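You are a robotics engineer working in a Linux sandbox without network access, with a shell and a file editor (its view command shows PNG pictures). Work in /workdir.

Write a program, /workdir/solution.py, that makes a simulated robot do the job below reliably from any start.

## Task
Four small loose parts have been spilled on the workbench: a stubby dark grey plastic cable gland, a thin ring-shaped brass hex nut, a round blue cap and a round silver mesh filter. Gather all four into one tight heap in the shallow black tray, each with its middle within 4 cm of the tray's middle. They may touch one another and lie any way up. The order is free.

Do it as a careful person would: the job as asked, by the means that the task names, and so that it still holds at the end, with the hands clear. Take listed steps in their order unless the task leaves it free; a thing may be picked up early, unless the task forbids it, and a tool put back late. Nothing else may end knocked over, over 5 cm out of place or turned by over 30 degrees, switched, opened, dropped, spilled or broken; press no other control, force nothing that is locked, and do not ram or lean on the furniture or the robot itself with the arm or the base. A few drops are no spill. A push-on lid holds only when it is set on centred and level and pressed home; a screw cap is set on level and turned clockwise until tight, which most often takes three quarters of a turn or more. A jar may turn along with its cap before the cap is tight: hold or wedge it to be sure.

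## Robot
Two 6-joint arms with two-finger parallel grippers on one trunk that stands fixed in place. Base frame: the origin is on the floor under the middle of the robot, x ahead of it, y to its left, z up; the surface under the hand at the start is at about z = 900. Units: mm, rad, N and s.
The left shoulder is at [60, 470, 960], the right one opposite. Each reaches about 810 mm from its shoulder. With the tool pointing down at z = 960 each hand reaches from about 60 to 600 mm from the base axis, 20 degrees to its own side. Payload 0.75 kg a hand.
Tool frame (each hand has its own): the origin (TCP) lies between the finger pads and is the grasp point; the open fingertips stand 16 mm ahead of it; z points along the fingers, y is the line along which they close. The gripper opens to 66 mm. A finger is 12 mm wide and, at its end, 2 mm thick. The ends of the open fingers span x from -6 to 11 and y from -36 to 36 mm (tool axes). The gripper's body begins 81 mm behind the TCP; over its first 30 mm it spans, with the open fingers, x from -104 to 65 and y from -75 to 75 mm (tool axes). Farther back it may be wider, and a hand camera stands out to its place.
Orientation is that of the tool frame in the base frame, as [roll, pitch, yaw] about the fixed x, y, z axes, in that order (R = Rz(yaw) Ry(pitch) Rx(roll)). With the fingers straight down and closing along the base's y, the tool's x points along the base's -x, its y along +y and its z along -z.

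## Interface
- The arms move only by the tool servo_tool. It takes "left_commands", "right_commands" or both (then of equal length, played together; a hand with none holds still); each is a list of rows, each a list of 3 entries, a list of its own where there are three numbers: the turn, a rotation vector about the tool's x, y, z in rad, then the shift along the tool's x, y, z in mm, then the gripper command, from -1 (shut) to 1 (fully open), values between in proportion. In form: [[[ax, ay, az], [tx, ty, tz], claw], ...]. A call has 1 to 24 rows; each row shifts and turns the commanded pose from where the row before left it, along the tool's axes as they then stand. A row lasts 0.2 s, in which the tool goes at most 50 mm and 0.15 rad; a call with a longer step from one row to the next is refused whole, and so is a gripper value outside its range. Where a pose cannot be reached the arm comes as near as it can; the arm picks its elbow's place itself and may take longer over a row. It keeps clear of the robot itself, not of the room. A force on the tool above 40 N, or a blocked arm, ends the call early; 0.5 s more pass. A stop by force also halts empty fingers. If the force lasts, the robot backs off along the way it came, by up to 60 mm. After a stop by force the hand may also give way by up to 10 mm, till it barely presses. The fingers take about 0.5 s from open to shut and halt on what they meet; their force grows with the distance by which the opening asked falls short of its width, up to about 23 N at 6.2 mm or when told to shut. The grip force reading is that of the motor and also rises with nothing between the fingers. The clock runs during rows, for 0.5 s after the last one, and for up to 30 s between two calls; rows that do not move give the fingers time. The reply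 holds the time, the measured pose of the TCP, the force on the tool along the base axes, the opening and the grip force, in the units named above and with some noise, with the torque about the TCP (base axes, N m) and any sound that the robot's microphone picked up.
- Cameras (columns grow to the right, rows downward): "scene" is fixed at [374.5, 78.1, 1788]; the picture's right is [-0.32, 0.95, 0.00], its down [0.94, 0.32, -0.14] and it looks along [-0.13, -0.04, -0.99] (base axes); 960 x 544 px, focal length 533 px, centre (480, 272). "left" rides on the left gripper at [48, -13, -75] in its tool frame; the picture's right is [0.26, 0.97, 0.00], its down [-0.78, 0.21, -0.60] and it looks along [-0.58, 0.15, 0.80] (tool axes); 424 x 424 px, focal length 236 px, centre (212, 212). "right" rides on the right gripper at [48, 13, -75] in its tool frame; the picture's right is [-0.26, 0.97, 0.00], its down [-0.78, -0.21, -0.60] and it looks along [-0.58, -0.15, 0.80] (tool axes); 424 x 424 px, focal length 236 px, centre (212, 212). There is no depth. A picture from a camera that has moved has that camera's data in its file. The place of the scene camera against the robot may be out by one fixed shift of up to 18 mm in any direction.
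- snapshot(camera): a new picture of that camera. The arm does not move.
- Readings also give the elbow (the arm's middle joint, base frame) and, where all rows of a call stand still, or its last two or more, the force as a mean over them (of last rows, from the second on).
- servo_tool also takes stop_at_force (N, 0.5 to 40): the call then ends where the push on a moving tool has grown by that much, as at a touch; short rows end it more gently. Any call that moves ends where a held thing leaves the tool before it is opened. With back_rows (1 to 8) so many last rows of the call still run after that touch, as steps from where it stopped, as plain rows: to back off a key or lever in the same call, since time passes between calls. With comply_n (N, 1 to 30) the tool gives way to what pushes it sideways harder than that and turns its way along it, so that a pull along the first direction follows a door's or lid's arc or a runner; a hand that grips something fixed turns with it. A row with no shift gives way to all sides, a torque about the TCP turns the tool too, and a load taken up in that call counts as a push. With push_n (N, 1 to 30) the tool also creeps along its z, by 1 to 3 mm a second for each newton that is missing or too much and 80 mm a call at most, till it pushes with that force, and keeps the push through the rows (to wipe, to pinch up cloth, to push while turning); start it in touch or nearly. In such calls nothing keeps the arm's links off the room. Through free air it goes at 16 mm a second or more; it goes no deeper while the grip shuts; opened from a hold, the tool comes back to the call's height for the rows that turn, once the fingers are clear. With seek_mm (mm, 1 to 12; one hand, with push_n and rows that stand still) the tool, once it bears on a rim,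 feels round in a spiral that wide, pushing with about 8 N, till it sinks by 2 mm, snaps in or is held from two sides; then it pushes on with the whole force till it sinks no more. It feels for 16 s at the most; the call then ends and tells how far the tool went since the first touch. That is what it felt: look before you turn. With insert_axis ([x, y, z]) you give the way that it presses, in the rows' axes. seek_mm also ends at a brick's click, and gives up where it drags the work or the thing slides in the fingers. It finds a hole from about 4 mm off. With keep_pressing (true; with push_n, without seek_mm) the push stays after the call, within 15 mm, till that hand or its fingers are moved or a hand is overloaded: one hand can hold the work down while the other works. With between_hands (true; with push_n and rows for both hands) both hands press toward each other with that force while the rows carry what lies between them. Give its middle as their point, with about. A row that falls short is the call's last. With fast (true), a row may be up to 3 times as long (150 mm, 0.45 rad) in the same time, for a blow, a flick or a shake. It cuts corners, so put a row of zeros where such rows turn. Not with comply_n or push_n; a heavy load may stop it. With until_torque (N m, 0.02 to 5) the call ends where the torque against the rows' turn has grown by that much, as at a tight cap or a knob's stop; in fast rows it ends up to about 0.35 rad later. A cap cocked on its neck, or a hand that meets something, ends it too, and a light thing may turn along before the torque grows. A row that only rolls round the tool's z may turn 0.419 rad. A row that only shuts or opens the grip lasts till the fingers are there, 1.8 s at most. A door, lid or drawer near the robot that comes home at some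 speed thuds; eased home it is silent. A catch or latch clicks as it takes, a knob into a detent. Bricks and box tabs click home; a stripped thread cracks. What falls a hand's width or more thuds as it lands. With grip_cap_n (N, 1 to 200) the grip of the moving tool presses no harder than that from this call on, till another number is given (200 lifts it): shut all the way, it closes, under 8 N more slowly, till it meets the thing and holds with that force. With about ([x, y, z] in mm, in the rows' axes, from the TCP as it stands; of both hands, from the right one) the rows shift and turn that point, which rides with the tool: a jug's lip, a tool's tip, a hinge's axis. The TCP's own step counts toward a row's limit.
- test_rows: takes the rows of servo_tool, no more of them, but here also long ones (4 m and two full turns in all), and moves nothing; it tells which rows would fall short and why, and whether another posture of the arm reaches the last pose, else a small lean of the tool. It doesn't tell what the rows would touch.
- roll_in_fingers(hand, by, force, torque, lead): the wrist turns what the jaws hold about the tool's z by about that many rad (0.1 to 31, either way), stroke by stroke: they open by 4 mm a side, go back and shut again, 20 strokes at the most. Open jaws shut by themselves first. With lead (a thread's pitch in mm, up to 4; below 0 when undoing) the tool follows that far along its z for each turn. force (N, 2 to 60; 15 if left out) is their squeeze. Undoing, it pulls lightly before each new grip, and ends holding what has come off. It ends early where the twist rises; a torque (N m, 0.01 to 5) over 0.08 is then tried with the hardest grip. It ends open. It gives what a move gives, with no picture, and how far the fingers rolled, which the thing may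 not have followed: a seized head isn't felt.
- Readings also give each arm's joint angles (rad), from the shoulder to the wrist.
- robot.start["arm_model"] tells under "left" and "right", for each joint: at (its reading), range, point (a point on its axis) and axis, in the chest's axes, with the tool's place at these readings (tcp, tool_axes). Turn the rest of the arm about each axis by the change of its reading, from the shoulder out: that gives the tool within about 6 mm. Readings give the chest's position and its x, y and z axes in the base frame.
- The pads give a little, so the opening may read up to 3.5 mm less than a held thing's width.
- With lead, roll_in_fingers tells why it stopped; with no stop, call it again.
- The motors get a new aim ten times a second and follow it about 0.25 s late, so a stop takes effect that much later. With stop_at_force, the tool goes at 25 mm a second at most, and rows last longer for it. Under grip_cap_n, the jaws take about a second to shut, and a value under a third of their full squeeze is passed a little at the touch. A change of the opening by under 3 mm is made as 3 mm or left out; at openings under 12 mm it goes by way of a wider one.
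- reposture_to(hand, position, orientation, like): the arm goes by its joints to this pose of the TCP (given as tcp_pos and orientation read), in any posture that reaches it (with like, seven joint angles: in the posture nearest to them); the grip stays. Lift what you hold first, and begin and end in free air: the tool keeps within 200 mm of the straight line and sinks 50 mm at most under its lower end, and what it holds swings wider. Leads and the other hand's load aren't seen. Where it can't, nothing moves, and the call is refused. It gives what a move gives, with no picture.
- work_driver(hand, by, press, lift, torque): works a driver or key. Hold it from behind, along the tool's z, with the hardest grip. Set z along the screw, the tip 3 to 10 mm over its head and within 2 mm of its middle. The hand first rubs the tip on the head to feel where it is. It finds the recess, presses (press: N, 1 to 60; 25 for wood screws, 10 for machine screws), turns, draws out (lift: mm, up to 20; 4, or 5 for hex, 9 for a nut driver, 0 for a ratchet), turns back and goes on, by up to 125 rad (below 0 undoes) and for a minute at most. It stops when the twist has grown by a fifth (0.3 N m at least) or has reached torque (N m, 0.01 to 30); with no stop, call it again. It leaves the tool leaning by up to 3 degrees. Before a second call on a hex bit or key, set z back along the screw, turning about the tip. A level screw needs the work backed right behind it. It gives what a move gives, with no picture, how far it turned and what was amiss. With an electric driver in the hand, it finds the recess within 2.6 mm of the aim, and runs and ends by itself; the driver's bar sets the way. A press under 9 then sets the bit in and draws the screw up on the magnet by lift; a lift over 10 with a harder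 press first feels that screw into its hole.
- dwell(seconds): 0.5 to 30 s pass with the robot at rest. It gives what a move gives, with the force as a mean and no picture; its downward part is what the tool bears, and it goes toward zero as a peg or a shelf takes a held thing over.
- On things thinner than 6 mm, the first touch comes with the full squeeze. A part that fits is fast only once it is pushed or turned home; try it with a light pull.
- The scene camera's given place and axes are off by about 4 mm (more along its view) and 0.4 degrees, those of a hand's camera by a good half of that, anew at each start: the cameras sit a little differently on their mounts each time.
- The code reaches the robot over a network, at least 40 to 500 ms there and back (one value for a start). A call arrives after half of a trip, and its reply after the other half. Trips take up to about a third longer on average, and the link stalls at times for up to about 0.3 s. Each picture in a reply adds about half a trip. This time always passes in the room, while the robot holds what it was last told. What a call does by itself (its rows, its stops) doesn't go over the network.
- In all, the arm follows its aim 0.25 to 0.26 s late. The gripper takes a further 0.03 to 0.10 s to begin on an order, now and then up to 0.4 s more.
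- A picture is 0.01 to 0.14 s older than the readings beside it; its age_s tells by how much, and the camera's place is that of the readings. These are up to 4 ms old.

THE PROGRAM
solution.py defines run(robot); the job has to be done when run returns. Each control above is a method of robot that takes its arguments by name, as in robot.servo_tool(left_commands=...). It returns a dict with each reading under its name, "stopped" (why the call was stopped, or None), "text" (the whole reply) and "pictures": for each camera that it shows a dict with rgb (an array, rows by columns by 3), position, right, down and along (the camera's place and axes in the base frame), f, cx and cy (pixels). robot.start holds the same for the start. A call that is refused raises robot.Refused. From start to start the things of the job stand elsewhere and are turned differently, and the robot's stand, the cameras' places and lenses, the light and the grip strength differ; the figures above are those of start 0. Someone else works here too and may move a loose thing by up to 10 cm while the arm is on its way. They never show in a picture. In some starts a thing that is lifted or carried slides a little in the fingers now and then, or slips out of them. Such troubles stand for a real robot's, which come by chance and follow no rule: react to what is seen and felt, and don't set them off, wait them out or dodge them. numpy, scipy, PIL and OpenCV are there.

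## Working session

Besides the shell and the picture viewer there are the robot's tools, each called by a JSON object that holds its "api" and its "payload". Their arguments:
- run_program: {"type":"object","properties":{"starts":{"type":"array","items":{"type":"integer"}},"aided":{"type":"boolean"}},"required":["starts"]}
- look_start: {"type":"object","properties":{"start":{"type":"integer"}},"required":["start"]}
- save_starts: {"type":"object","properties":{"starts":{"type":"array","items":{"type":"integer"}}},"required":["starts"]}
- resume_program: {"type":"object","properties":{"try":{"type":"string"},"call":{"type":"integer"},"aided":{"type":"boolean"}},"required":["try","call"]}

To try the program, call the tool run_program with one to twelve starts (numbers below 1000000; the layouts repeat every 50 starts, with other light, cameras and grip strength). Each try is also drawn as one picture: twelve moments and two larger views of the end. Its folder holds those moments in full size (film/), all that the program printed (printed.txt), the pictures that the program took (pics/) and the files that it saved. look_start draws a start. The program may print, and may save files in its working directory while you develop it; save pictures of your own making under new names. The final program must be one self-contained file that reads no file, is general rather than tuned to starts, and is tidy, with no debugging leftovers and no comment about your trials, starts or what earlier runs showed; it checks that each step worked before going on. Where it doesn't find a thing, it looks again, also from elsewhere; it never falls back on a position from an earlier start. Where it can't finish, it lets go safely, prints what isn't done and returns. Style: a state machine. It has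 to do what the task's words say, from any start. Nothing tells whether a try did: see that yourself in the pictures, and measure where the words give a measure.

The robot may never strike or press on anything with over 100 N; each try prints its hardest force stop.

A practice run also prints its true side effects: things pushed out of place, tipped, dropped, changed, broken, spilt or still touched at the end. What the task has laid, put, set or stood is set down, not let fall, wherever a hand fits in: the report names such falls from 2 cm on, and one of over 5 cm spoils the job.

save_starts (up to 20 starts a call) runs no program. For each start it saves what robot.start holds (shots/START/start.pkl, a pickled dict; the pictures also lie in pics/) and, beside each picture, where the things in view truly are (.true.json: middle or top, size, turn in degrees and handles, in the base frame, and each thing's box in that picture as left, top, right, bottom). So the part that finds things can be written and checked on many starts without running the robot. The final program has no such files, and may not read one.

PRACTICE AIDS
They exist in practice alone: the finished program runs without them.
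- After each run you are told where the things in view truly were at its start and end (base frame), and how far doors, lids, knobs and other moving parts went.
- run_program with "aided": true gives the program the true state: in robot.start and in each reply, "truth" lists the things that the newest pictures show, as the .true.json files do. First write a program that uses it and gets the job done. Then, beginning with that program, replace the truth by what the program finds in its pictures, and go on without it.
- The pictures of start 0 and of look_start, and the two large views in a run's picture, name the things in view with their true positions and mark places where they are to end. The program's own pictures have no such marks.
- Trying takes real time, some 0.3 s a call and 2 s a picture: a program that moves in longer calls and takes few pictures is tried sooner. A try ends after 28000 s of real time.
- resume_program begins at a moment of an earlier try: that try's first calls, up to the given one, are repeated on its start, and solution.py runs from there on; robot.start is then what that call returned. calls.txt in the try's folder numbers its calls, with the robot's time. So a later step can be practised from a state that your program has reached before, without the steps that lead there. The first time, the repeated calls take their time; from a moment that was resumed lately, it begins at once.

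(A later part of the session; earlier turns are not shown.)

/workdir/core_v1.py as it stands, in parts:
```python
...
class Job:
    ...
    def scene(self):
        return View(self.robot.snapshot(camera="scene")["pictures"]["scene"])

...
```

View /workdir/runs/021_start30/film.png

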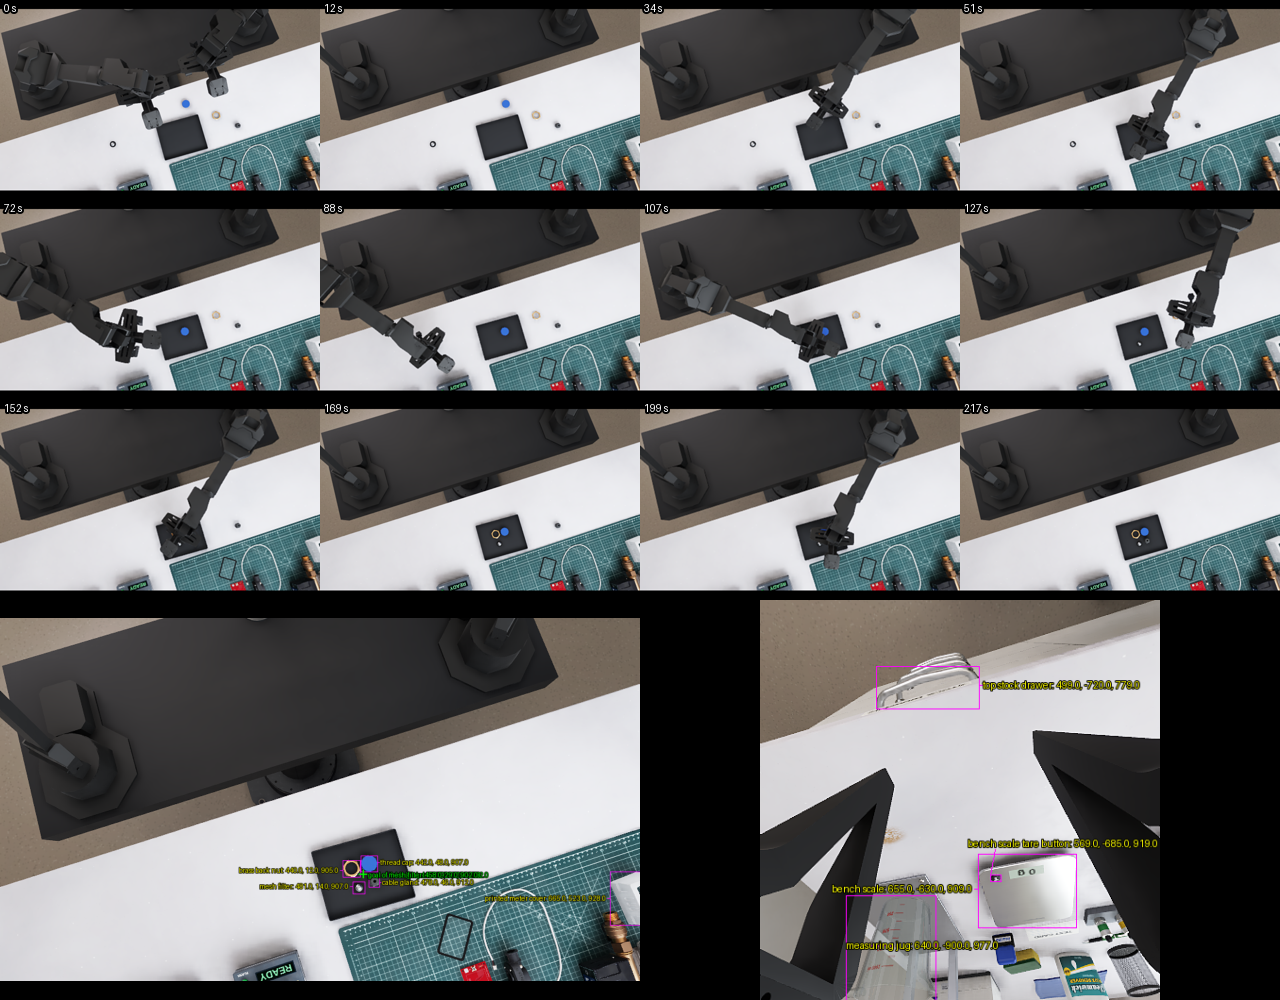

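{"api": "run_program", "payload": {"starts": [40,41,42,43,44,45,46,47,48,49]}}

```text
start 40: the program ran to its end; ended at 251 s after 137 calls; force stops 0; side effects: none; picture: runs/022_start40/film.png
truly, at the start (base frame, mm): brass back nut middle [404.0, 374.0, 903.0], turned 18.0 degrees; antistatic tray top [450.0, -35.0, 902.0], turned 179.0 degrees; cable gland middle [328.0, 187.0, 910.0], turned 32.0 degrees; thread cap middle [330.0, -7.0, 905.0], turned -81.0 degrees; mesh filter middle [462.0, -145.0, 905.0], turned -113.0 degrees; antistatic tray middle [450.0, -35.0, 906.0], turned 179.0 degrees; flash button middle [577.0, -193.0, 943.0], slid to -0.0 (shut 0.0, open 2.0); display lens middle [628.0, 212.0, 904.0], turned 145.0 degrees; programmer lid middle [649.0, -150.0, 959.0], turned to -0.0 degrees (shut 0.0, open 105.0); board programmer middle [635.0, -150.0, 927.0], turned -90.0 degrees; probe lead plug middle [699.0, 264.0, 905.0], turned 176.0 degrees; circuit board middle [721.0, 225.0, 906.0], turned 0.0 degrees
truly, at the end (base frame, mm): brass back nut middle [432.0, -55.0, 905.0], turned -40.0 degrees; antistatic tray top [451.0, -36.0, 902.0], turned 179.0 degrees; cable gland middle [471.0, -20.0, 912.0], turned 70.0 degrees; thread cap middle [431.0, -20.0, 907.0], turned -25.0 degrees; mesh filter middle [470.0, -57.0, 907.0], turned -105.0 degrees; bench scale tare button middle [569.0, -635.0, 919.0], slid to -0.0 (shut 0.0, open 2.0); top stock drawer middle [499.0, -670.0, 779.0], slid to 0.0 (shut 0.0, open 475.0); measuring jug middle [640.0, -850.0, 977.0], turned -90.0 degrees; bench scale middle [655.0, -580.0, 909.0], turned -90.0 degrees
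truly, parts that move: flash button slides from 0 (shut) to 2 (open) mm: -0 at the start, -0 to -0 on the way, -0 at the end; programmer lid turns from 0 (shut) to 105 (open) degrees: -0 at the start, -0 to -0 on the way, -0 at the end; hand pump plunger slides from 0 (shut) to 35 (open) mm: -0 at the start, -0 to -0 on the way, -0 at the end; red vent tap turns from 0 (shut) to 90 (open) degrees: 90 at the start, 90 to 90 on the way, 90 at the end; right double base unit door turns from 0 (shut) to 108 (open) degrees: 0 at the start, 0 to 0 on the way, 0 at the end; blue rig tap lever turns from 0 (shut) to 90 (open) degrees: 0 at the start, 0 to 0 on the way, 0 at the end; bench scale tare button slides from 0 (shut) to 2 (open) mm: -0 at the start, -0 to -0 on the way, -0 at the end; top stock drawer slides from 0 (shut) to 475 (open) mm: 0 at the start, 0 to 0 on the way, 0 at the end
Trouble: stopped in row 16 (left hand): the held thing left the tool; the commanded pose is now the measured one
All four parts are in the heap.

start 41: the program ran to its end; ended at 212 s after 121 calls; force stops 0; side effects: none; picture: runs/022_start41/film.png
truly, at the start (base frame, mm): brass back nut middle [393.0, 118.0, 903.0], turned -64.0 degrees; antistatic tray top [448.0, -57.0, 902.0], turned 6.0 degrees; cable gland middle [434.0, 210.0, 910.0], turned -9.0 degrees; thread cap middle [381.0, -212.0, 905.0], turned -73.0 degrees; mesh filter middle [445.0, -230.0, 905.0], turned -162.0 degrees; antistatic tray middle [448.0, -57.0, 906.0], turned 6.0 degrees; flash button middle [577.0, -343.0, 943.0], slid to -0.0 (shut 0.0, open 2.0); programmer lid middle [650.0, -300.0, 959.0], turned to -0.0 degrees (shut 0.0, open 105.0); board programmer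 middle [635.0, -300.0, 927.0], turned -90.0 degrees; display lens middle [628.0, 62.0, 904.0], turned 145.0 degrees
truly, at the end (base frame, mm): brass back nut middle [435.0, -75.0, 905.0], turned -91.0 degrees; antistatic tray top [447.0, -52.0, 902.0], turned 6.0 degrees; cable gland middle [470.0, -43.0, 912.0], turned 2.0 degrees; thread cap middle [432.0, -34.0, 907.0], turned -60.0 degrees; mesh filter middle [467.0, -72.0, 907.0], turned -149.0 degrees; bench scale tare button middle [569.0, -785.0, 919.0], slid to -0.0 (shut 0.0, open 2.0); red vent tap middle [622.0, -542.0, 953.0], turned to 90.0 degrees (shut 0.0, open 90.0); top stock drawer middle [499.0, -820.0, 779.0], slid to 0.0 (shut 0.0, open 475.0); bench scale middle [655.0, -730.0, 909.0], turned -90.0 degrees; air proof tester middle [630.0, -500.0, 942.0], turned -90.0 degrees; brass port plug middle [666.0, -534.0, 960.0], turned -90.0 degrees
truly, parts that move: flash button slides from 0 (shut) to 2 (open) mm: -0 at the start, -0 to -0 on the way, -0 at the end; programmer lid turns from 0 (shut) to 105 (open) degrees: -0 at the start, -0 to -0 on the way, -0 at the end; red vent tap turns from 0 (shut) to 90 (open) degrees: 90 at the start, 90 to 90 on the way, 90 at the end; hand pump plunger slides from 0 (shut) to 35 (open) mm: -0 at the start, -0 to -0 on the way, -0 at the end; right double base unit door turns from 0 (shut) to 108 (open) degrees: 0 at the start, 0 to 0 on the way, 0 at the end; bench scale tare button slides from 0 (shut) to 2 (open) mm: -0 at the start, -0 to -0 on the way, -0 at the end; top stock drawer slides from 0 (shut) to 475 (open) mm: 0 at the start, 0 to 0 on the way, 0 at the end
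All four parts are in the heap.

start 42: the program ran to its end; ended at 230 s after 128 calls; force stops 0; side effects: none; picture: runs/022_start42/film.png
truly, at the start (base frame, mm): brass back nut middle [406.0, 175.0, 903.0], turned -36.0 degrees; antistatic tray top [429.0, -20.0, 902.0], turned -3.0 degrees; cable gland middle [323.0, 97.0, 910.0], turned -11.0 degrees; thread cap middle [288.0, -69.0, 905.0], turned -95.0 degrees; mesh filter middle [328.0, -132.0, 905.0], turned -129.0 degrees; antistatic tray middle [429.0, -20.0, 906.0], turned -3.0 degrees; display lens middle [628.0, 112.0, 904.0], turned 145.0 degrees; flash button middle [577.0, -293.0, 943.0], slid to -0.0 (shut 0.0, open 2.0); white probe lead middle [694.0, 236.0, 905.0]; programmer lid middle [650.0, -250.0, 959.0], turned to -0.0 degrees (shut 0.0, open 105.0); board programmer middle [635.0, -250.0, 927.0], turned -90.0 degrees; circuit board middle [721.0, 125.0, 906.0], turned 0.0 degrees
truly, at the end (base frame, mm): brass back nut middle [416.0, -37.0, 905.0], turned -26.0 degrees; antistatic tray top [432.0, -19.0, 902.0], turned -3.0 degrees; cable gland middle [452.0, -5.0, 912.0], turned -1.0 degrees; thread cap middle [417.0, 1.0, 907.0], turned -46.0 degrees; mesh filter middle [449.0, -34.0, 907.0], turned -132.0 degrees; bench scale tare button middle [569.0, -735.0, 919.0], slid to -0.0 (shut 0.0, open 2.0); top stock drawer middle [499.0, -770.0, 779.0], slid to 0.0 (shut 0.0, open 475.0); bench scale middle [655.0, -680.0, 909.0], turned -90.0 degrees
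truly, parts that move: flash button slides from 0 (shut) to 2 (open) mm: -0 at the start, -0 to -0 on the way, -0 at the end; programmer lid turns from 0 (shut) to 105 (open) degrees: -0 at the start, -0 to -0 on the way, -0 at the end; hand pump plunger slides from 0 (shut) to 35 (open) mm: -0 at the start, -0 to -0 on the way, -0 at the end; right double base unit door turns from 0 (shut) to 108 (open) degrees: 0 at the start, 0 to 0 on the way, 0 at the end; red vent tap turns from 0 (shut) to 90 (open) degrees: 90 at the start, 90 to 90 on the way, 90 at the end; bench scale tare button slides from 0 (shut) to 2 (open) mm: -0 at the start, -0 to -0 on the way, -0 at the end; top stock drawer slides from 0 (shut) to 475 (open) mm: 0 at the start, 0 to 0 on the way, 0 at the end
All four parts are in the heap.

start 43: the program ran to its end; ended at 212 s after 129 calls; force stops 0; side effects: none; picture: runs/022_start43/film.png
truly, at the start (base frame, mm): brass back nut middle [550.0, 179.0, 903.0], turned -32.0 degrees; antistatic tray top [460.0, 18.0, 902.0], turned 91.0 degrees; cable gland middle [417.0, 269.0, 910.0], turned 5.0 degrees; thread cap middle [345.0, -112.0, 905.0], turned 75.0 degrees; mesh filter middle [348.0, 27.0, 905.0], turned 176.0 degrees; antistatic tray middle [460.0, 18.0, 906.0], turned 91.0 degrees; display lens middle [678.0, 162.0, 904.0], turned 145.0 degrees; flash button middle [627.0, -243.0, 943.0], slid to -0.0 (shut 0.0, open 2.0); white probe lead middle [744.0, 286.0, 905.0]; probe lead plug middle [749.0, 215.0, 905.0], turned 176.0 degrees; circuit board middle [771.0, 175.0, 906.0], turned 0.0 degrees
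truly, at the end (base frame, mm): brass back nut middle [448.0, -5.0, 905.0], turned -90.0 degrees; antistatic tray top [463.0, 15.0, 902.0], turned 90.0 degrees; cable gland middle [482.0, 32.0, 912.0], turned 14.0 degrees; thread cap middle [449.0, 38.0, 907.0], turned 122.0 degrees; mesh filter middle [484.0, -5.0, 907.0], turned -174.0 degrees; bench scale tare button middle [619.0, -685.0, 919.0], slid to -0.0 (shut 0.0, open 2.0); top stock drawer middle [549.0, -720.0, 779.0], slid to 0.0 (shut 0.0, open 475.0)
truly, parts that move: flash button slides from 0 (shut) to 2 (open) mm: -0 at the start, -0 to -0 on the way, -0 at the end; top stock drawer slides from 0 (shut) to 475 (open) mm: 0 at the start, 0 to 0 on the way, 0 at the end; programmer lid turns from 0 (shut) to 105 (open) degrees: -0 at the start, -0 to -0 on the way, -0 at the end; hand pump plunger slides from 0 (shut) to 35 (open) mm: -0 at the start, -0 to -0 on the way, -0 at the end; right double base unit door turns from 0 (shut) to 108 (open) degrees: 0 at the start, 0 to 0 on the way, 0 at the end; meter power button slides from 0 (shut) to 1 (open) mm: -0 at the start, -0 to -0 on the way, -0 at the end; bench scale tare button slides from 0 (shut) to 2 (open) mm: -0 at the start, -0 to -0 on the way, -0 at the end
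All four parts are in the heap.

start 44: the program ran to its end; ended at 217 s after 118 calls; force stops 0; side effects: none; picture: runs/022_start44/film.png
truly, at the start (base frame, mm): brass back nut middle [419.0, 167.0, 903.0], turned -19.0 degrees; antistatic tray top [457.0, -49.0, 902.0], turned 89.0 degrees; cable gland middle [309.0, 110.0, 910.0], turned 72.0 degrees; thread cap middle [326.0, -6.0, 905.0], turned -156.0 degrees; mesh filter middle [455.0, -175.0, 905.0], turned -128.0 degrees; antistatic tray middle [457.0, -49.0, 906.0], turned 89.0 degrees; flash button middle [577.0, -343.0, 943.0], slid to -0.0 (shut 0.0, open 2.0); display lens middle [628.0, 62.0, 904.0], turned 145.0 degrees; programmer lid middle [649.0, -300.0, 959.0], turned to -0.0 degrees (shut 0.0, open 105.0); board programmer middle [635.0, -300.0, 927.0], turned -90.0 degrees
truly, at the end (base frame, mm): brass back nut middle [440.0, -70.0, 905.0], turned -40.0 degrees; antistatic tray top [456.0, -48.0, 902.0], turned 89.0 degrees; cable gland middle [479.0, -33.0, 912.0], turned 139.0 degrees; thread cap middle [441.0, -32.0, 907.0], turned -167.0 degrees; mesh filter middle [473.0, -66.0, 907.0], turned -122.0 degrees; bench scale tare button middle [569.0, -785.0, 919.0], slid to -0.0 (shut 0.0, open 2.0); red vent tap middle [622.0, -542.0, 953.0], turned to 90.0 degrees (shut 0.0, open 90.0); top stock drawer middle [499.0, -820.0, 779.0], slid to 0.0 (shut 0.0, open 475.0); bench scale middle [655.0, -730.0, 909.0], turned -90.0 degrees; air proof tester middle [630.0, -500.0, 942.0], turned -90.0 degrees; brass port plug middle [666.0, -534.0, 960.0], turned -90.0 degrees
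truly, parts that move: flash button slides from 0 (shut) to 2 (open) mm: -0 at the start, -0 to -0 on the way, -0 at the end; programmer lid turns from 0 (shut) to 105 (open) degrees: -0 at the start, -0 to -0 on the way, -0 at the end; hand pump plunger slides from 0 (shut) to 35 (open) mm: -0 at the start, -0 to -0 on the way, -0 at the end; meter power button slides from 0 (shut) to 1 (open) mm: -0 at the start, -0 to -0 on the way, -0 at the end; right double base unit door turns from 0 (shut) to 108 (open) degrees: 0 at the start, 0 to 0 on the way, 0 at the end; red vent tap turns from 0 (shut) to 90 (open) degrees: 90 at the start, 90 to 90 on the way, 90 at the end; brass union nut turns from 0 (shut) to 360 (open) degrees: -0 at the start, -0 to -0 on the way, -0 at the end; bench scale tare button slides from 0 (shut) to 2 (open) mm: -0 at the start, -0 to -0 on the way, -0 at the end
All four parts are in the heap.

start 45: the program ran to its end; ended at 243 s after 120 calls; force stops 0; side effects: none; picture: runs/022_start45/film.png
truly, at the start (base frame, mm): brass back nut middle [424.0, 95.0, 903.0], turned -128.0 degrees; antistatic tray top [447.0, -36.0, 902.0], turned -176.0 degrees; cable gland middle [382.0, 162.0, 910.0], turned -137.0 degrees; thread cap middle [286.0, -77.0, 905.0], turned 174.0 degrees; mesh filter middle [354.0, -263.0, 905.0], turned 68.0 degrees; antistatic tray middle [447.0, -36.0, 906.0], turned -176.0 degrees; flash button middle [577.0, -343.0, 943.0], slid to -0.0 (shut 0.0, open 2.0); programmer lid middle [650.0, -300.0, 959.0], turned to -0.0 degrees (shut 0.0, open 105.0); board programmer middle [635.0, -300.0, 927.0], turned -90.0 degrees; display lens middle [628.0, 62.0, 904.0], turned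 145.0 degrees
truly, at the end (base frame, mm): brass back nut middle [429.0, -61.0, 905.0], turned -159.0 degrees; antistatic tray top [448.0, -37.0, 902.0], turned -176.0 degrees; cable gland middle [461.0, -22.0, 912.0], turned -106.0 degrees; thread cap middle [431.0, -20.0, 907.0], turned -132.0 degrees; mesh filter middle [468.0, -57.0, 907.0], turned 79.0 degrees; bench scale tare button middle [569.0, -785.0, 919.0], slid to -0.0 (shut 0.0, open 2.0); red vent tap middle [622.0, -542.0, 953.0], turned to 90.0 degrees (shut 0.0, open 90.0); top stock drawer middle [499.0, -820.0, 779.0], slid to 0.0 (shut 0.0, open 475.0); bench scale middle [655.0, -730.0, 909.0], turned -90.0 degrees; air proof tester middle [630.0, -500.0, 942.0], turned -90.0 degrees; brass port plug middle [666.0, -534.0, 960.0], turned -90.0 degrees
truly, parts that move: flash button slides from 0 (shut) to 2 (open) mm: -0 at the start, -0 to -0 on the way, -0 at the end; programmer lid turns from 0 (shut) to 105 (open) degrees: -0 at the start, -0 to -0 on the way, -0 at the end; red vent tap turns from 0 (shut) to 90 (open) degrees: 90 at the start, 90 to 90 on the way, 90 at the end; hand pump plunger slides from 0 (shut) to 35 (open) mm: -0 at the start, -0 to -0 on the way, -0 at the end; right double base unit door turns from 0 (shut) to 108 (open) degrees: 0 at the start, 0 to 0 on the way, 0 at the end; bench scale tare button slides from 0 (shut) to 2 (open) mm: -0 at the start, -0 to -0 on the way, -0 at the end; top stock drawer slides from 0 (shut) to 475 (open) mm: 0 at the start, 0 to 0 on the way, 0 at the end
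All four parts are in the heap.

start 46: the program ran to its end; ended at 214 s after 122 calls; force stops 0; side effects: none; picture: runs/022_start46/film.png
truly, at the start (base frame, mm): brass back nut middle [381.0, 332.0, 903.0], turned -74.0 degrees; antistatic tray top [424.0, 87.0, 902.0], turned 90.0 degrees; cable gland middle [395.0, 229.0, 910.0], turned 124.0 degrees; thread cap middle [294.0, 63.0, 905.0], turned -127.0 degrees; mesh filter middle [349.0, -96.0, 905.0], turned 17.0 degrees; antistatic tray middle [424.0, 87.0, 906.0], turned 90.0 degrees; flash button middle [577.0, -193.0, 943.0], slid to -0.0 (shut 0.0, open 2.0); display lens middle [628.0, 212.0, 904.0], turned 145.0 degrees; programmer lid middle [650.0, -150.0, 959.0], turned to -0.0 degrees (shut 0.0, open 105.0); board programmer middle [635.0, -150.0, 927.0], turned -90.0 degrees; white probe lead middle [694.0, 336.0, 905.0]; probe lead plug middle [699.0, 265.0, 905.0], turned 176.0 degrees; grey printed turbine body middle [731.0, 293.0, 921.0], turned 97.0 degrees; circuit board middle [721.0, 225.0, 906.0], turned 0.0 degrees; brass check valve middle [705.0, 500.0, 925.0], turned 96.0 degrees
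truly, at the end (base frame, mm): brass back nut middle [407.0, 68.0, 905.0], turned -102.0 degrees; antistatic tray top [423.0, 86.0, 902.0], turned 90.0 degrees; cable gland middle [442.0, 106.0, 912.0], turned 112.0 degrees; thread cap middle [402.0, 102.0, 907.0], turned -114.0 degrees; mesh filter middle [447.0, 75.0, 908.0], turned 20.0 degrees; bench scale tare button middle [569.0, -635.0, 919.0], slid to -0.0 (shut 0.0, open 2.0); top stock drawer middle [499.0, -670.0, 779.0], slid to 0.0 (shut 0.0, open 475.0); measuring jug middle [640.0, -850.0, 977.0], turned -90.0 degrees; bench scale middle [655.0, -580.0, 909.0], turned -90.0 degrees; printed meter cover middle [665.0, 573.0, 928.0], turned 2.0 degrees
truly, parts that move: flash button slides from 0 (shut) to 2 (open) mm: -0 at the start, -0 to -0 on the way, -0 at the end; programmer lid turns from 0 (shut) to 105 (open) degrees: -0 at the start, -0 to -0 on the way, -0 at the end; bench scale tare button slides from 0 (shut) to 2 (open) mm: -0 at the start, -0 to -0 on the way, -0 at the end; top stock drawer slides from 0 (shut) to 475 (open) mm: 0 at the start, 0 to 0 on the way, 0 at the end; blue rig tap lever turns from 0 (shut) to 90 (open) degrees: 0 at the start, 0 to 0 on the way, 0 at the end; right double base unit door turns from 0 (shut) to 108 (open) degrees: 0 at the start, 0 to 0 on the way, 0 at the end; hand pump plunger slides from 0 (shut) to 35 (open) mm: -0 at the start, -0 to -0 on the way, -0 at the end; red vent tap turns from 0 (shut) to 90 (open) degrees: 90 at the start, 90 to 90 on the way, 90 at the end
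All four parts are in the heap.

start 47: the program ran to its end; ended at 271 s after 167 calls; force stops 0; side effects: none; picture: runs/022_start47/film.png
truly, at the start (base frame, mm): brass back nut middle [396.0, 179.0, 903.0], turned 61.0 degrees; antistatic tray top [448.0, -143.0, 902.0], turned 93.0 degrees; cable gland middle [325.0, 144.0, 910.0], turned -175.0 degrees; thread cap middle [307.0, -113.0, 905.0], turned 56.0 degrees; mesh filter middle [334.0, -179.0, 905.0], turned -123.0 degrees; antistatic tray middle [448.0, -143.0, 906.0], turned 93.0 degrees; flash button middle [577.0, -343.0, 943.0], slid to -0.0 (shut 0.0, open 2.0); programmer lid middle [649.0, -300.0, 959.0], turned to -0.0 degrees (shut 0.0, open 105.0); board programmer middle [635.0, -300.0, 927.0], turned -90.0 degrees; display lens middle [628.0, 62.0, 904.0], turned 145.0 degrees
truly, at the end (base frame, mm): brass back nut middle [430.0, -155.0, 905.0], turned 8.0 degrees; antistatic tray top [447.0, -141.0, 902.0], turned 94.0 degrees; cable gland middle [463.0, -126.0, 912.0], turned 180.0 degrees; thread cap middle [432.0, -119.0, 907.0], turned 43.0 degrees; mesh filter middle [464.0, -162.0, 907.0], turned -131.0 degrees; bench scale tare button middle [569.0, -785.0, 919.0], slid to -0.0 (shut 0.0, open 2.0); red vent tap middle [622.0, -542.0, 953.0], turned to 90.0 degrees (shut 0.0, open 90.0); top stock drawer middle [499.0, -820.0, 779.0], slid to 0.0 (shut 0.0, open 475.0); bench scale middle [655.0, -730.0, 909.0], turned -90.0 degrees; air proof tester middle [630.0, -500.0, 942.0], turned -90.0 degrees; brass port plug middle [666.0, -534.0, 960.0], turned -90.0 degrees
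truly, parts that move: flash button slides from 0 (shut) to 2 (open) mm: -0 at the start, -0 to -0 on the way, -0 at the end; programmer lid turns from 0 (shut) to 105 (open) degrees: -0 at the start, -0 to -0 on the way, -0 at the end; hand pump plunger slides from 0 (shut) to 35 (open) mm: -0 at the start, -0 to -0 on the way, -0 at the end; right double base unit door turns from 0 (shut) to 108 (open) degrees: 0 at the start, 0 to 0 on the way, 0 at the end; red vent tap turns from 0 (shut) to 90 (open) degrees: 90 at the start, 90 to 90 on the way, 90 at the end; bench scale tare button slides from 0 (shut) to 2 (open) mm: -0 at the start, -0 to -0 on the way, -0 at the end; top stock drawer slides from 0 (shut) to 475 (open) mm: 0 at the start, 0 to 0 on the way, 0 at the end
All four parts are in the heap.

start 48: the program ran to its end; ended at 207 s after 119 calls; force stops 0; side effects: none; picture: runs/022_start48/film.png
truly, at the start (base frame, mm): brass back nut middle [474.0, 279.0, 903.0], turned 178.0 degrees; antistatic tray top [462.0, 28.0, 902.0], turned 177.0 degrees; cable gland middle [395.0, 244.0, 910.0], turned 98.0 degrees; thread cap middle [482.0, -145.0, 905.0], turned 108.0 degrees; mesh filter middle [544.0, -159.0, 905.0], turned -108.0 degrees; antistatic tray middle [462.0, 28.0, 906.0], turned 177.0 degrees; display lens middle [678.0, 112.0, 904.0], turned 145.0 degrees; white probe lead middle [744.0, 236.0, 905.0]; probe lead plug middle [749.0, 165.0, 905.0], turned 176.0 degrees; flash button middle [627.0, -293.0, 943.0], slid to -0.0 (shut 0.0, open 2.0)
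truly, at the end (base frame, mm): brass back nut middle [444.0, 7.0, 905.0], turned 150.0 degrees; antistatic tray top [462.0, 27.0, 902.0], turned 177.0 degrees; cable gland middle [478.0, 44.0, 912.0], turned 126.0 degrees; thread cap middle [446.0, 46.0, 907.0], turned 126.0 degrees; mesh filter middle [485.0, 13.0, 907.0], turned -95.0 degrees; bench scale tare button middle [619.0, -735.0, 919.0], slid to -0.0 (shut 0.0, open 2.0); top stock drawer middle [549.0, -770.0, 779.0], slid to 0.0 (shut 0.0, open 475.0)
truly, parts that move: flash button slides from 0 (shut) to 2 (open) mm: -0 at the start, -0 to -0 on the way, -0 at the end; top stock drawer slides from 0 (shut) to 475 (open) mm: 0 at the start, 0 to 0 on the way, 0 at the end; programmer lid turns from 0 (shut) to 105 (open) degrees: -0 at the start, -0 to -0 on the way, -0 at the end; brass union nut turns from 0 (shut) to 360 (open) degrees: -0 at the start, -0 to -0 on the way, -0 at the end; bench scale tare button slides from 0 (shut) to 2 (open) mm: -0 at the start, -0 to -0 on the way, -0 at the end
All four parts are in the heap.

start 49: the program ran to its end; ended at 202 s after 122 calls; force stops 0; side effects: none; picture: runs/022_start49/film.png
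truly, at the start (base frame, mm): brass back nut middle [489.0, 275.0, 903.0], turned -13.0 degrees; antistatic tray top [431.0, 60.0, 902.0], turned -107.0 degrees; cable gland middle [302.0, 170.0, 910.0], turned 130.0 degrees; thread cap middle [287.0, -57.0, 905.0], turned 81.0 degrees; mesh filter middle [447.0, -119.0, 905.0], turned -173.0 degrees; antistatic tray middle [431.0, 60.0, 906.0], turned -107.0 degrees; display lens middle [628.0, 162.0, 904.0], turned 145.0 degrees; white probe lead middle [694.0, 286.0, 905.0]; probe lead plug middle [699.0, 215.0, 905.0], turned 176.0 degrees; flash button middle [577.0, -243.0, 943.0], slid to -0.0 (shut 0.0, open 2.0); grey printed turbine body middle [731.0, 243.0, 921.0], turned 97.0 degrees; circuit board middle [721.0, 175.0, 906.0], turned 0.0 degrees; brass check valve middle [705.0, 450.0, 925.0], turned 96.0 degrees; programmer lid middle [650.0, -200.0, 959.0], turned to -0.0 degrees (shut 0.0, open 105.0); board programmer middle [635.0, -200.0, 927.0], turned -90.0 degrees; printed meter cover middle [665.0, 523.0, 928.0], turned 2.0 degrees
truly, at the end (base frame, mm): brass back nut middle [414.0, 39.0, 905.0], turned -17.0 degrees; antistatic tray top [430.0, 58.0, 902.0], turned -107.0 degrees; cable gland middle [441.0, 83.0, 912.0], turned 151.0 degrees; thread cap middle [413.0, 77.0, 907.0], turned 131.0 degrees; mesh filter middle [450.0, 42.0, 907.0], turned -161.0 degrees; bench scale tare button middle [569.0, -685.0, 919.0], slid to -0.0 (shut 0.0, open 2.0); top stock drawer middle [499.0, -720.0, 779.0], slid to 0.0 (shut 0.0, open 475.0); bench scale middle [655.0, -630.0, 909.0], turned -90.0 degrees; measuring jug middle [640.0, -900.0, 977.0], turned -90.0 degrees
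truly, parts that move: flash button slides from 0 (shut) to 2 (open) mm: -0 at the start, -0 to -0 on the way, -0 at the end; programmer lid turns from 0 (shut) to 105 (open) degrees: -0 at the start, -0 to -0 on the way, -0 at the end; right double base unit door turns from 0 (shut) to 108 (open) degrees: 0 at the start, 0 to 0 on the way, 0 at the end; blue rig tap lever turns from 0 (shut) to 90 (open) degrees: 0 at the start, 0 to 0 on the way, 0 at the end; red vent tap turns from 0 (shut) to 90 (open) degrees: 90 at the start, 90 to 90 on the way, 90 at the end; bench scale tare button slides from 0 (shut) to 2 (open) mm: -0 at the start, -0 to -0 on the way, -0 at the end; top stock drawer slides from 0 (shut) to 475 (open) mm: 0 at the start, 0 to 0 on the way, 0 at the end
All four parts are in the heap.
```

```bash
cd /workdir && python3 - <<'E'
import numpy as np
d={40:[(451,-36),(432,-55),(471,-20),(431,-20),(470,-57)],
41:[(447,-52),(435,-75),(470,-43),(432,-34),(467,-72)],
42:[(432,-19),(416,-37),(452,-5),(417,1),(449,-34)],
43:[(463,15),(448,-5),(482,32),(449,38),(484,-5)],
44:[(456,-48),(440,-70),(479,-33),(441,-32),(473,-66)],
45:[(448,-37),(429,-61),(461,-22),(431,-20),(468,-57)],
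46:[(423,86),(407,68),(442,106),(402,102),(447,75)],
47:[(447,-141),(430,-155),(463,-126),(432,-119),(464,-162)],
48:[(462,27),(444,7),(478,44),(446,46),(485,13)],
49:[(430,58),(414,39),(441,83),(413,77),(450,42)]}
for s,v in d.items():
    v=np.array(v,float); print(s,np.round(np.linalg.norm(v[1:]-v[0],axis=1),1))
E
for s in 40 47; do echo == $s; cat runs/022_start$s/printed.txt; done; echo; cut -c1-170 runs/022_start40/calls.txt | head -150
```

```text
40 [26.9 25.6 25.6 28.3]
41 [25.9 24.7 23.4 28.3]
42 [24.1 24.4 25.  22.7]
43 [25.  25.5 26.9 29. ]
44 [27.2 27.5 21.9 24.8]
45 [30.6 19.8 24.  28.3]
46 [24.1 27.6 26.4 26.4]
47 [22.  21.9 26.6 27. ]
48 [26.9 23.3 24.8 26.9]
49 [24.8 27.3 25.5 25.6]
== 40
Trouble: stopped in row 16 (left hand): the held thing left the tool; the commanded pose is now the measured one
All four parts are in the heap.
== 47
All four parts are in the heap.

1 5.5 s servo_tool
2 6.4 s servo_tool
3 11.5 s servo_tool
4 11.7 s snapshot
5 18.8 s servo_tool
6 19.8 s servo_tool
7 20.0 s snapshot
8 22.7 s servo_tool
9 22.9 s snapshot
10 27.1 s servo_tool
11 27.3 s snapshot
12 28.8 s servo_tool
13 30.1 s servo_tool
14 30.2 s snapshot
15 32.1 s servo_tool
16 33.4 s servo_tool
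17 34.5 s servo_tool
18 35.5 s servo_tool
19 36.6 s servo_tool
20 36.8 s snapshot
21 38.8 s servo_tool
22 40.5 s servo_tool
23 43.5 s servo_tool
24 44.8 s servo_tool
25 46.3 s servo_tool
26 47.8 s servo_tool
27 48.9 s servo_tool
28 49.9 s servo_tool
29 51.2 s servo_tool
30 53.0 s servo_tool
31 54.9 s servo_tool
32 60.5 s servo_tool
33 62.7 s servo_tool
34 62.9 s snapshot
35 70.8 s servo_tool
36 72.3 s servo_tool
37 72.5 s snapshot
38 74.9 s servo_tool
39 76.4 s servo_tool
40 76.6 s snapshot
41 78.4 s servo_tool
42 79.7 s servo_tool
43 80.8 s servo_tool
44 81.9 s servo_tool
45 83.0 s servo_tool
46 83.1 s snapshot
47 85.5 s servo_tool
48 87.2 s servo_tool
49 89.3 s servo_tool
50 91.2 s servo_tool
51 92.9 s servo_tool
52 94.0 s servo_tool
53 95.0 s servo_tool
54 97.2 s servo_tool
55 99.1 s servo_tool
56 100.4 s servo_tool
57 105.9 s servo_tool
58 108.0 s servo_tool
59 108.2 s snapshot
60 116.3 s servo_tool
61 117.8 s servo_tool
62 118.0 s snapshot
63 120.9 s servo_tool
64 121.1 s snapshot
65 126.3 s servo_tool
66 126.5 s snapshot
67 128.4 s servo_tool
68 129.7 s servo_tool
69 129.8 s snapshot
70 131.6 s servo_tool
71 132.9 s servo_tool
72 134.0 s servo_tool
73 135.1 s servo_tool
74 136.2 s servo_tool
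75 137.2 s servo_tool
76 137.4 s snapshot
77 139.8 s servo_tool
78 141.5 s servo_tool
79 146.5 s servo_tool
80 147.6 s servo_tool
81 148.9 s servo_tool
82 154.4 s servo_tool
83 156.3 s servo_tool
84 156.5 s snapshot
85 164.4 s servo_tool
86 165.9 s servo_tool
87 166.1 s snapshot
88 168.1 s servo_tool
89 169.6 s servo_tool
90 169.8 s snapshot
91 171.6 s servo_tool
92 172.9 s servo_tool
93 174.0 s servo_tool
94 175.1 s servo_tool
95 176.2 s servo_tool
96 176.3 s snapshot
97 178.6 s servo_tool
98 180.3 s servo_tool
99 183.2 s servo_tool
100 184.9 s servo_tool
101 186.3 s servo_tool
102 187.4 s servo_tool
103 188.5 s servo_tool
104 189.6 s servo_tool
105 190.7 s servo_tool
106 192.6 s servo_tool
107 198.1 s servo_tool
108 201.0 s servo_tool
109 201.2 s snapshot
110 210.2 s servo_tool
111 211.4 s servo_tool
112 211.6 s snapshot
113 213.7 s servo_tool
114 215.0 s servo_tool
115 215.2 s snapshot
116 216.9 s servo_tool
117 218.2 s servo_tool
118 219.3 s servo_tool
119 220.5 s servo_tool
120 221.6 s servo_tool
121 222.7 s servo_tool
122 222.9 s snapshot
123 225.3 s servo_tool
124 227.0 s servo_tool
125 230.7 s servo_tool
126 232.0 s servo_tool
127 234.2 s servo_tool
128 235.7 s servo_tool
129 236.8 s servo_tool
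130 237.9 s servo_tool
131 239.0 s servo_tool
132 240.3 s servo_tool
133 242.0 s servo_tool
134 243.1 s servo_tool
135 248.6 s servo_tool
136 251.1 s servo_tool
137 251.3 s snapshot
```

View /workdir/runs/022_start40/film.png

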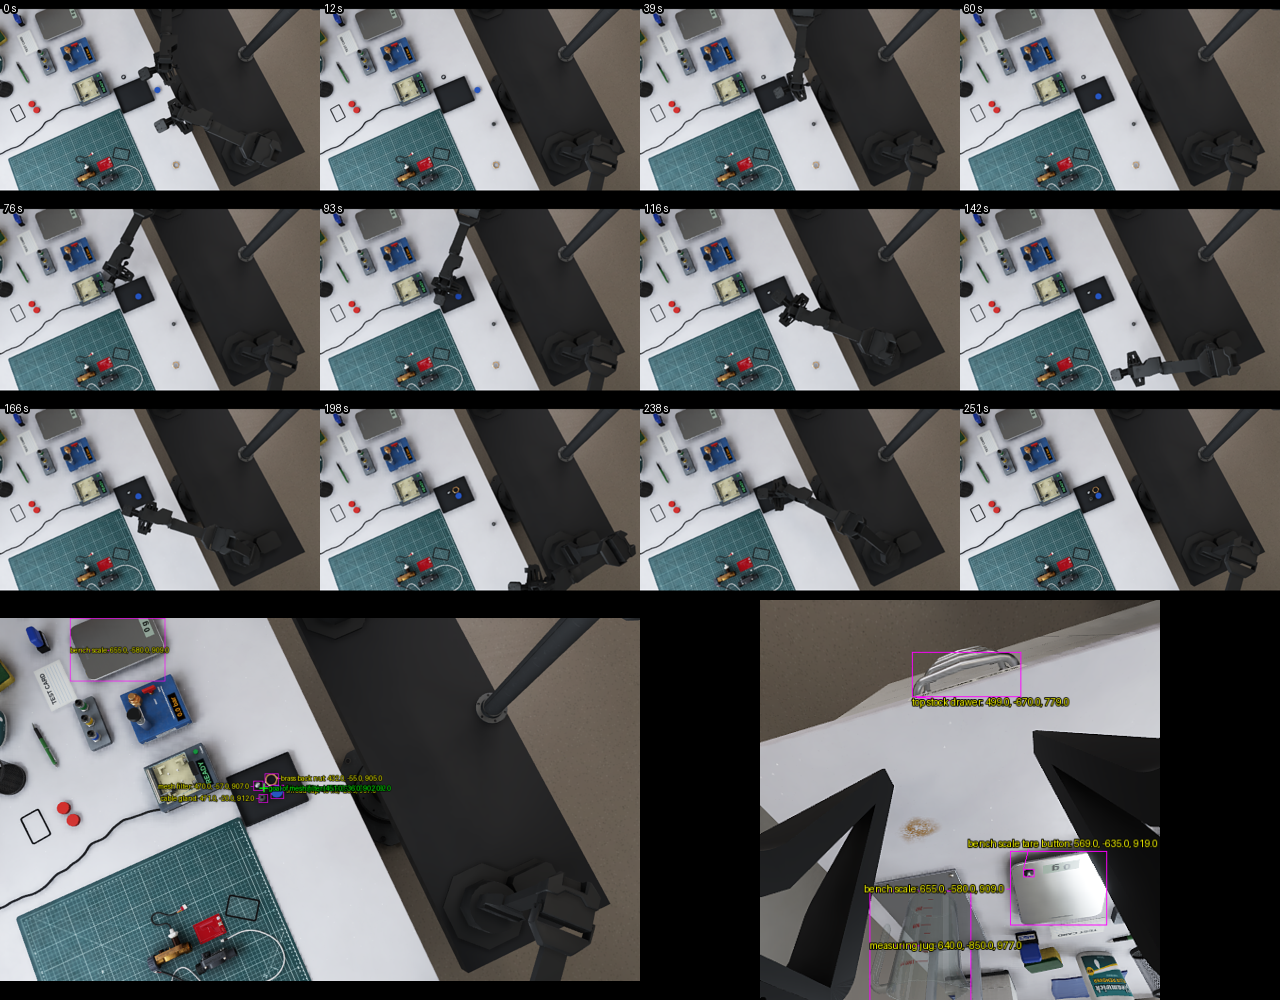

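View /workdir/runs/022_start47/film.png

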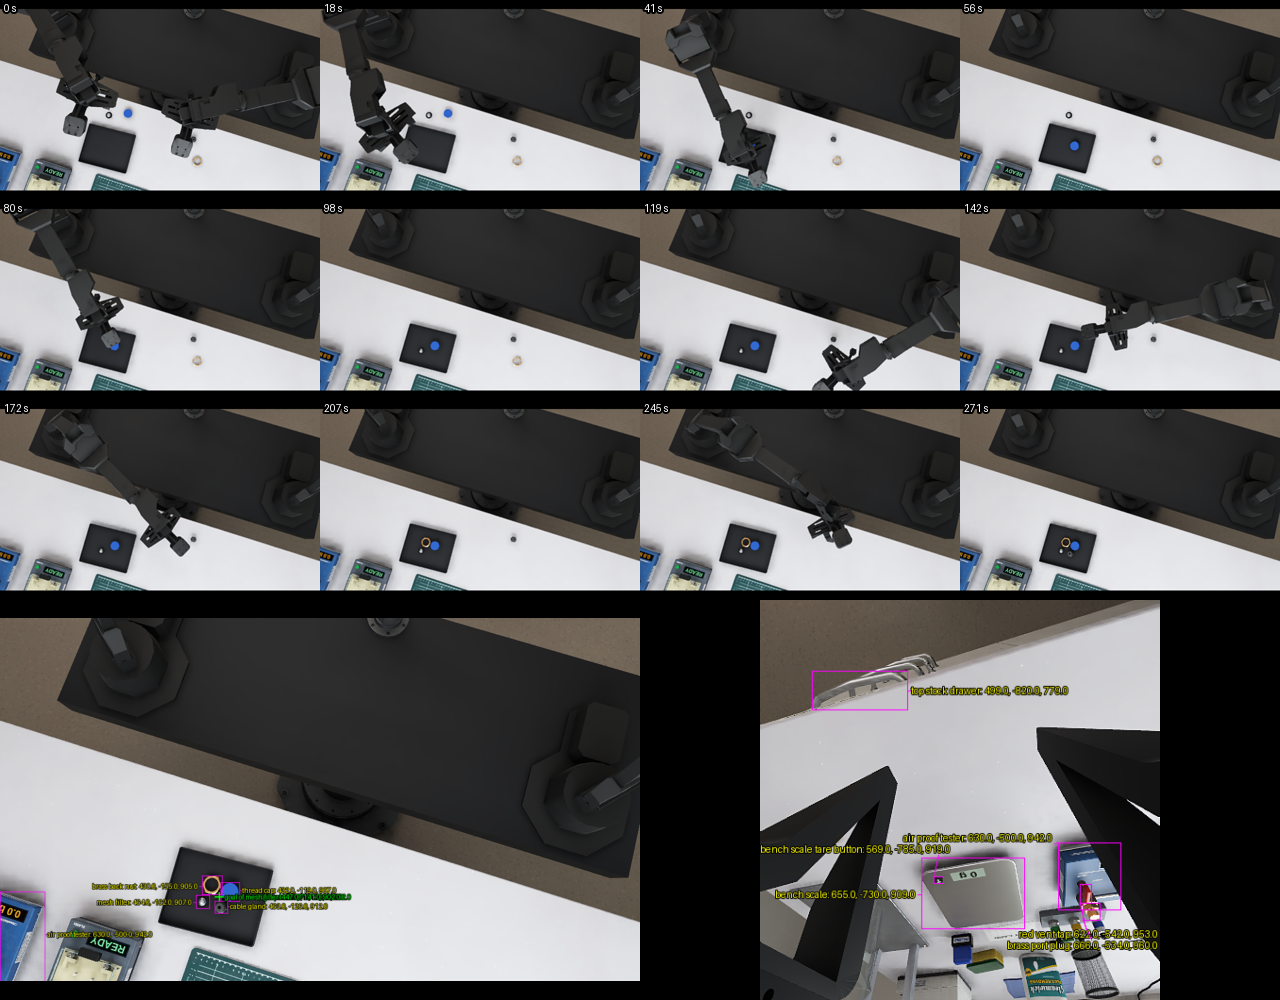

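```bash
cd /workdir && ls runs/022_start40/pics | grep scene | grep png; python3 - <<'E'
from PIL import Image
import glob
fs=sorted(glob.glob('/workdir/runs/022_start40/pics/*scene.png'))
print(fs)
ims=[Image.open(f).convert('RGB').crop((300,180,640,544)) for f in fs[-4:]]
W=Image.new('RGB',(340*4,364))
for i,m in enumerate(ims): W.paste(m,(340*i,0))
W.save('/tmp/s40.png')
E
grep -n -i -E "trial|start [0-9]|run [0-9]|debug|open\(|pickle|truth|imwrite|\.save\(" solution.py; python3 -m pyflakes solution.py 2>/dev/null; sed -n 1,40p solution.py
```

```text
000_scene.png
006_scene.png
043_scene.png
075_scene.png
105_scene.png
134_scene.png
166_scene.png
['/workdir/runs/022_start40/pics/000_scene.png', '/workdir/runs/022_start40/pics/006_scene.png', '/workdir/runs/022_start40/pics/043_scene.png', '/workdir/runs/022_start40/pics/075_scene.png', '/workdir/runs/022_start40/pics/105_scene.png', '/workdir/runs/022_start40/pics/134_scene.png', '/workdir/runs/022_start40/pics/166_scene.png']
"""Gather four loose parts into one heap in the middle of the black tray.

The scene camera finds the tray and the parts. Each arm measures its own pose error against the
tray's outline, homes in on a part with its hand camera, feels for the bench, grips, carries the
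part low and sets it down by touch. Every placing is checked with the scene camera.
Lengths are in mm and angles in rad, in the base frame unless a name says otherwise.
"""
from collections import Counter
from contextlib import suppress
from dataclasses import dataclass, replace
from itertools import combinations, islice, product

import cv2
import numpy as np
from scipy import ndimage
from scipy.optimize import least_squares
from scipy.spatial.transform import Rotation

# ---------------------------------------------------------------- the things

BENCH_Z = 900.0
WORK_AREA = ((190.0, -540.0), (690.0, 580.0))
TRAY_HALF = np.array([88.0, 70.0])
TRAY_RIM = 12.0
TRAY_WALL = 3.0
TRAY_FLOOR = 2.0
SLOT_RADIUS = 26.0      # the parts are set on a circle this wide round the tray's middle
HEAP_RADIUS = 40.0


@dataclass(frozen=True)
class Kind:
    name: str
    colour: str
    radius: float
    width: float        # between the jaws
    height: float
    leeway: float       # how far its middle may be from where it is seen
    quarter: int        # its side of the heap
    rings: tuple        # outline, as (radius, height, corners)
```

View /tmp/s40.png

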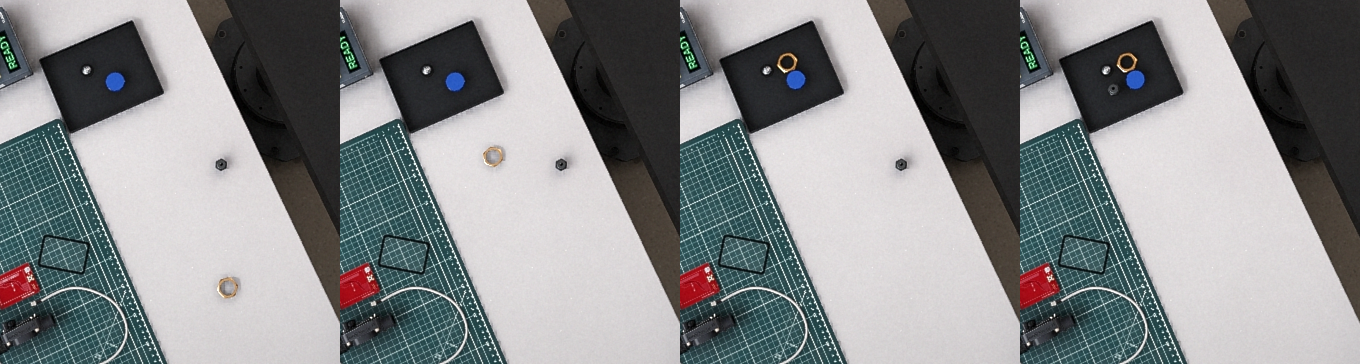

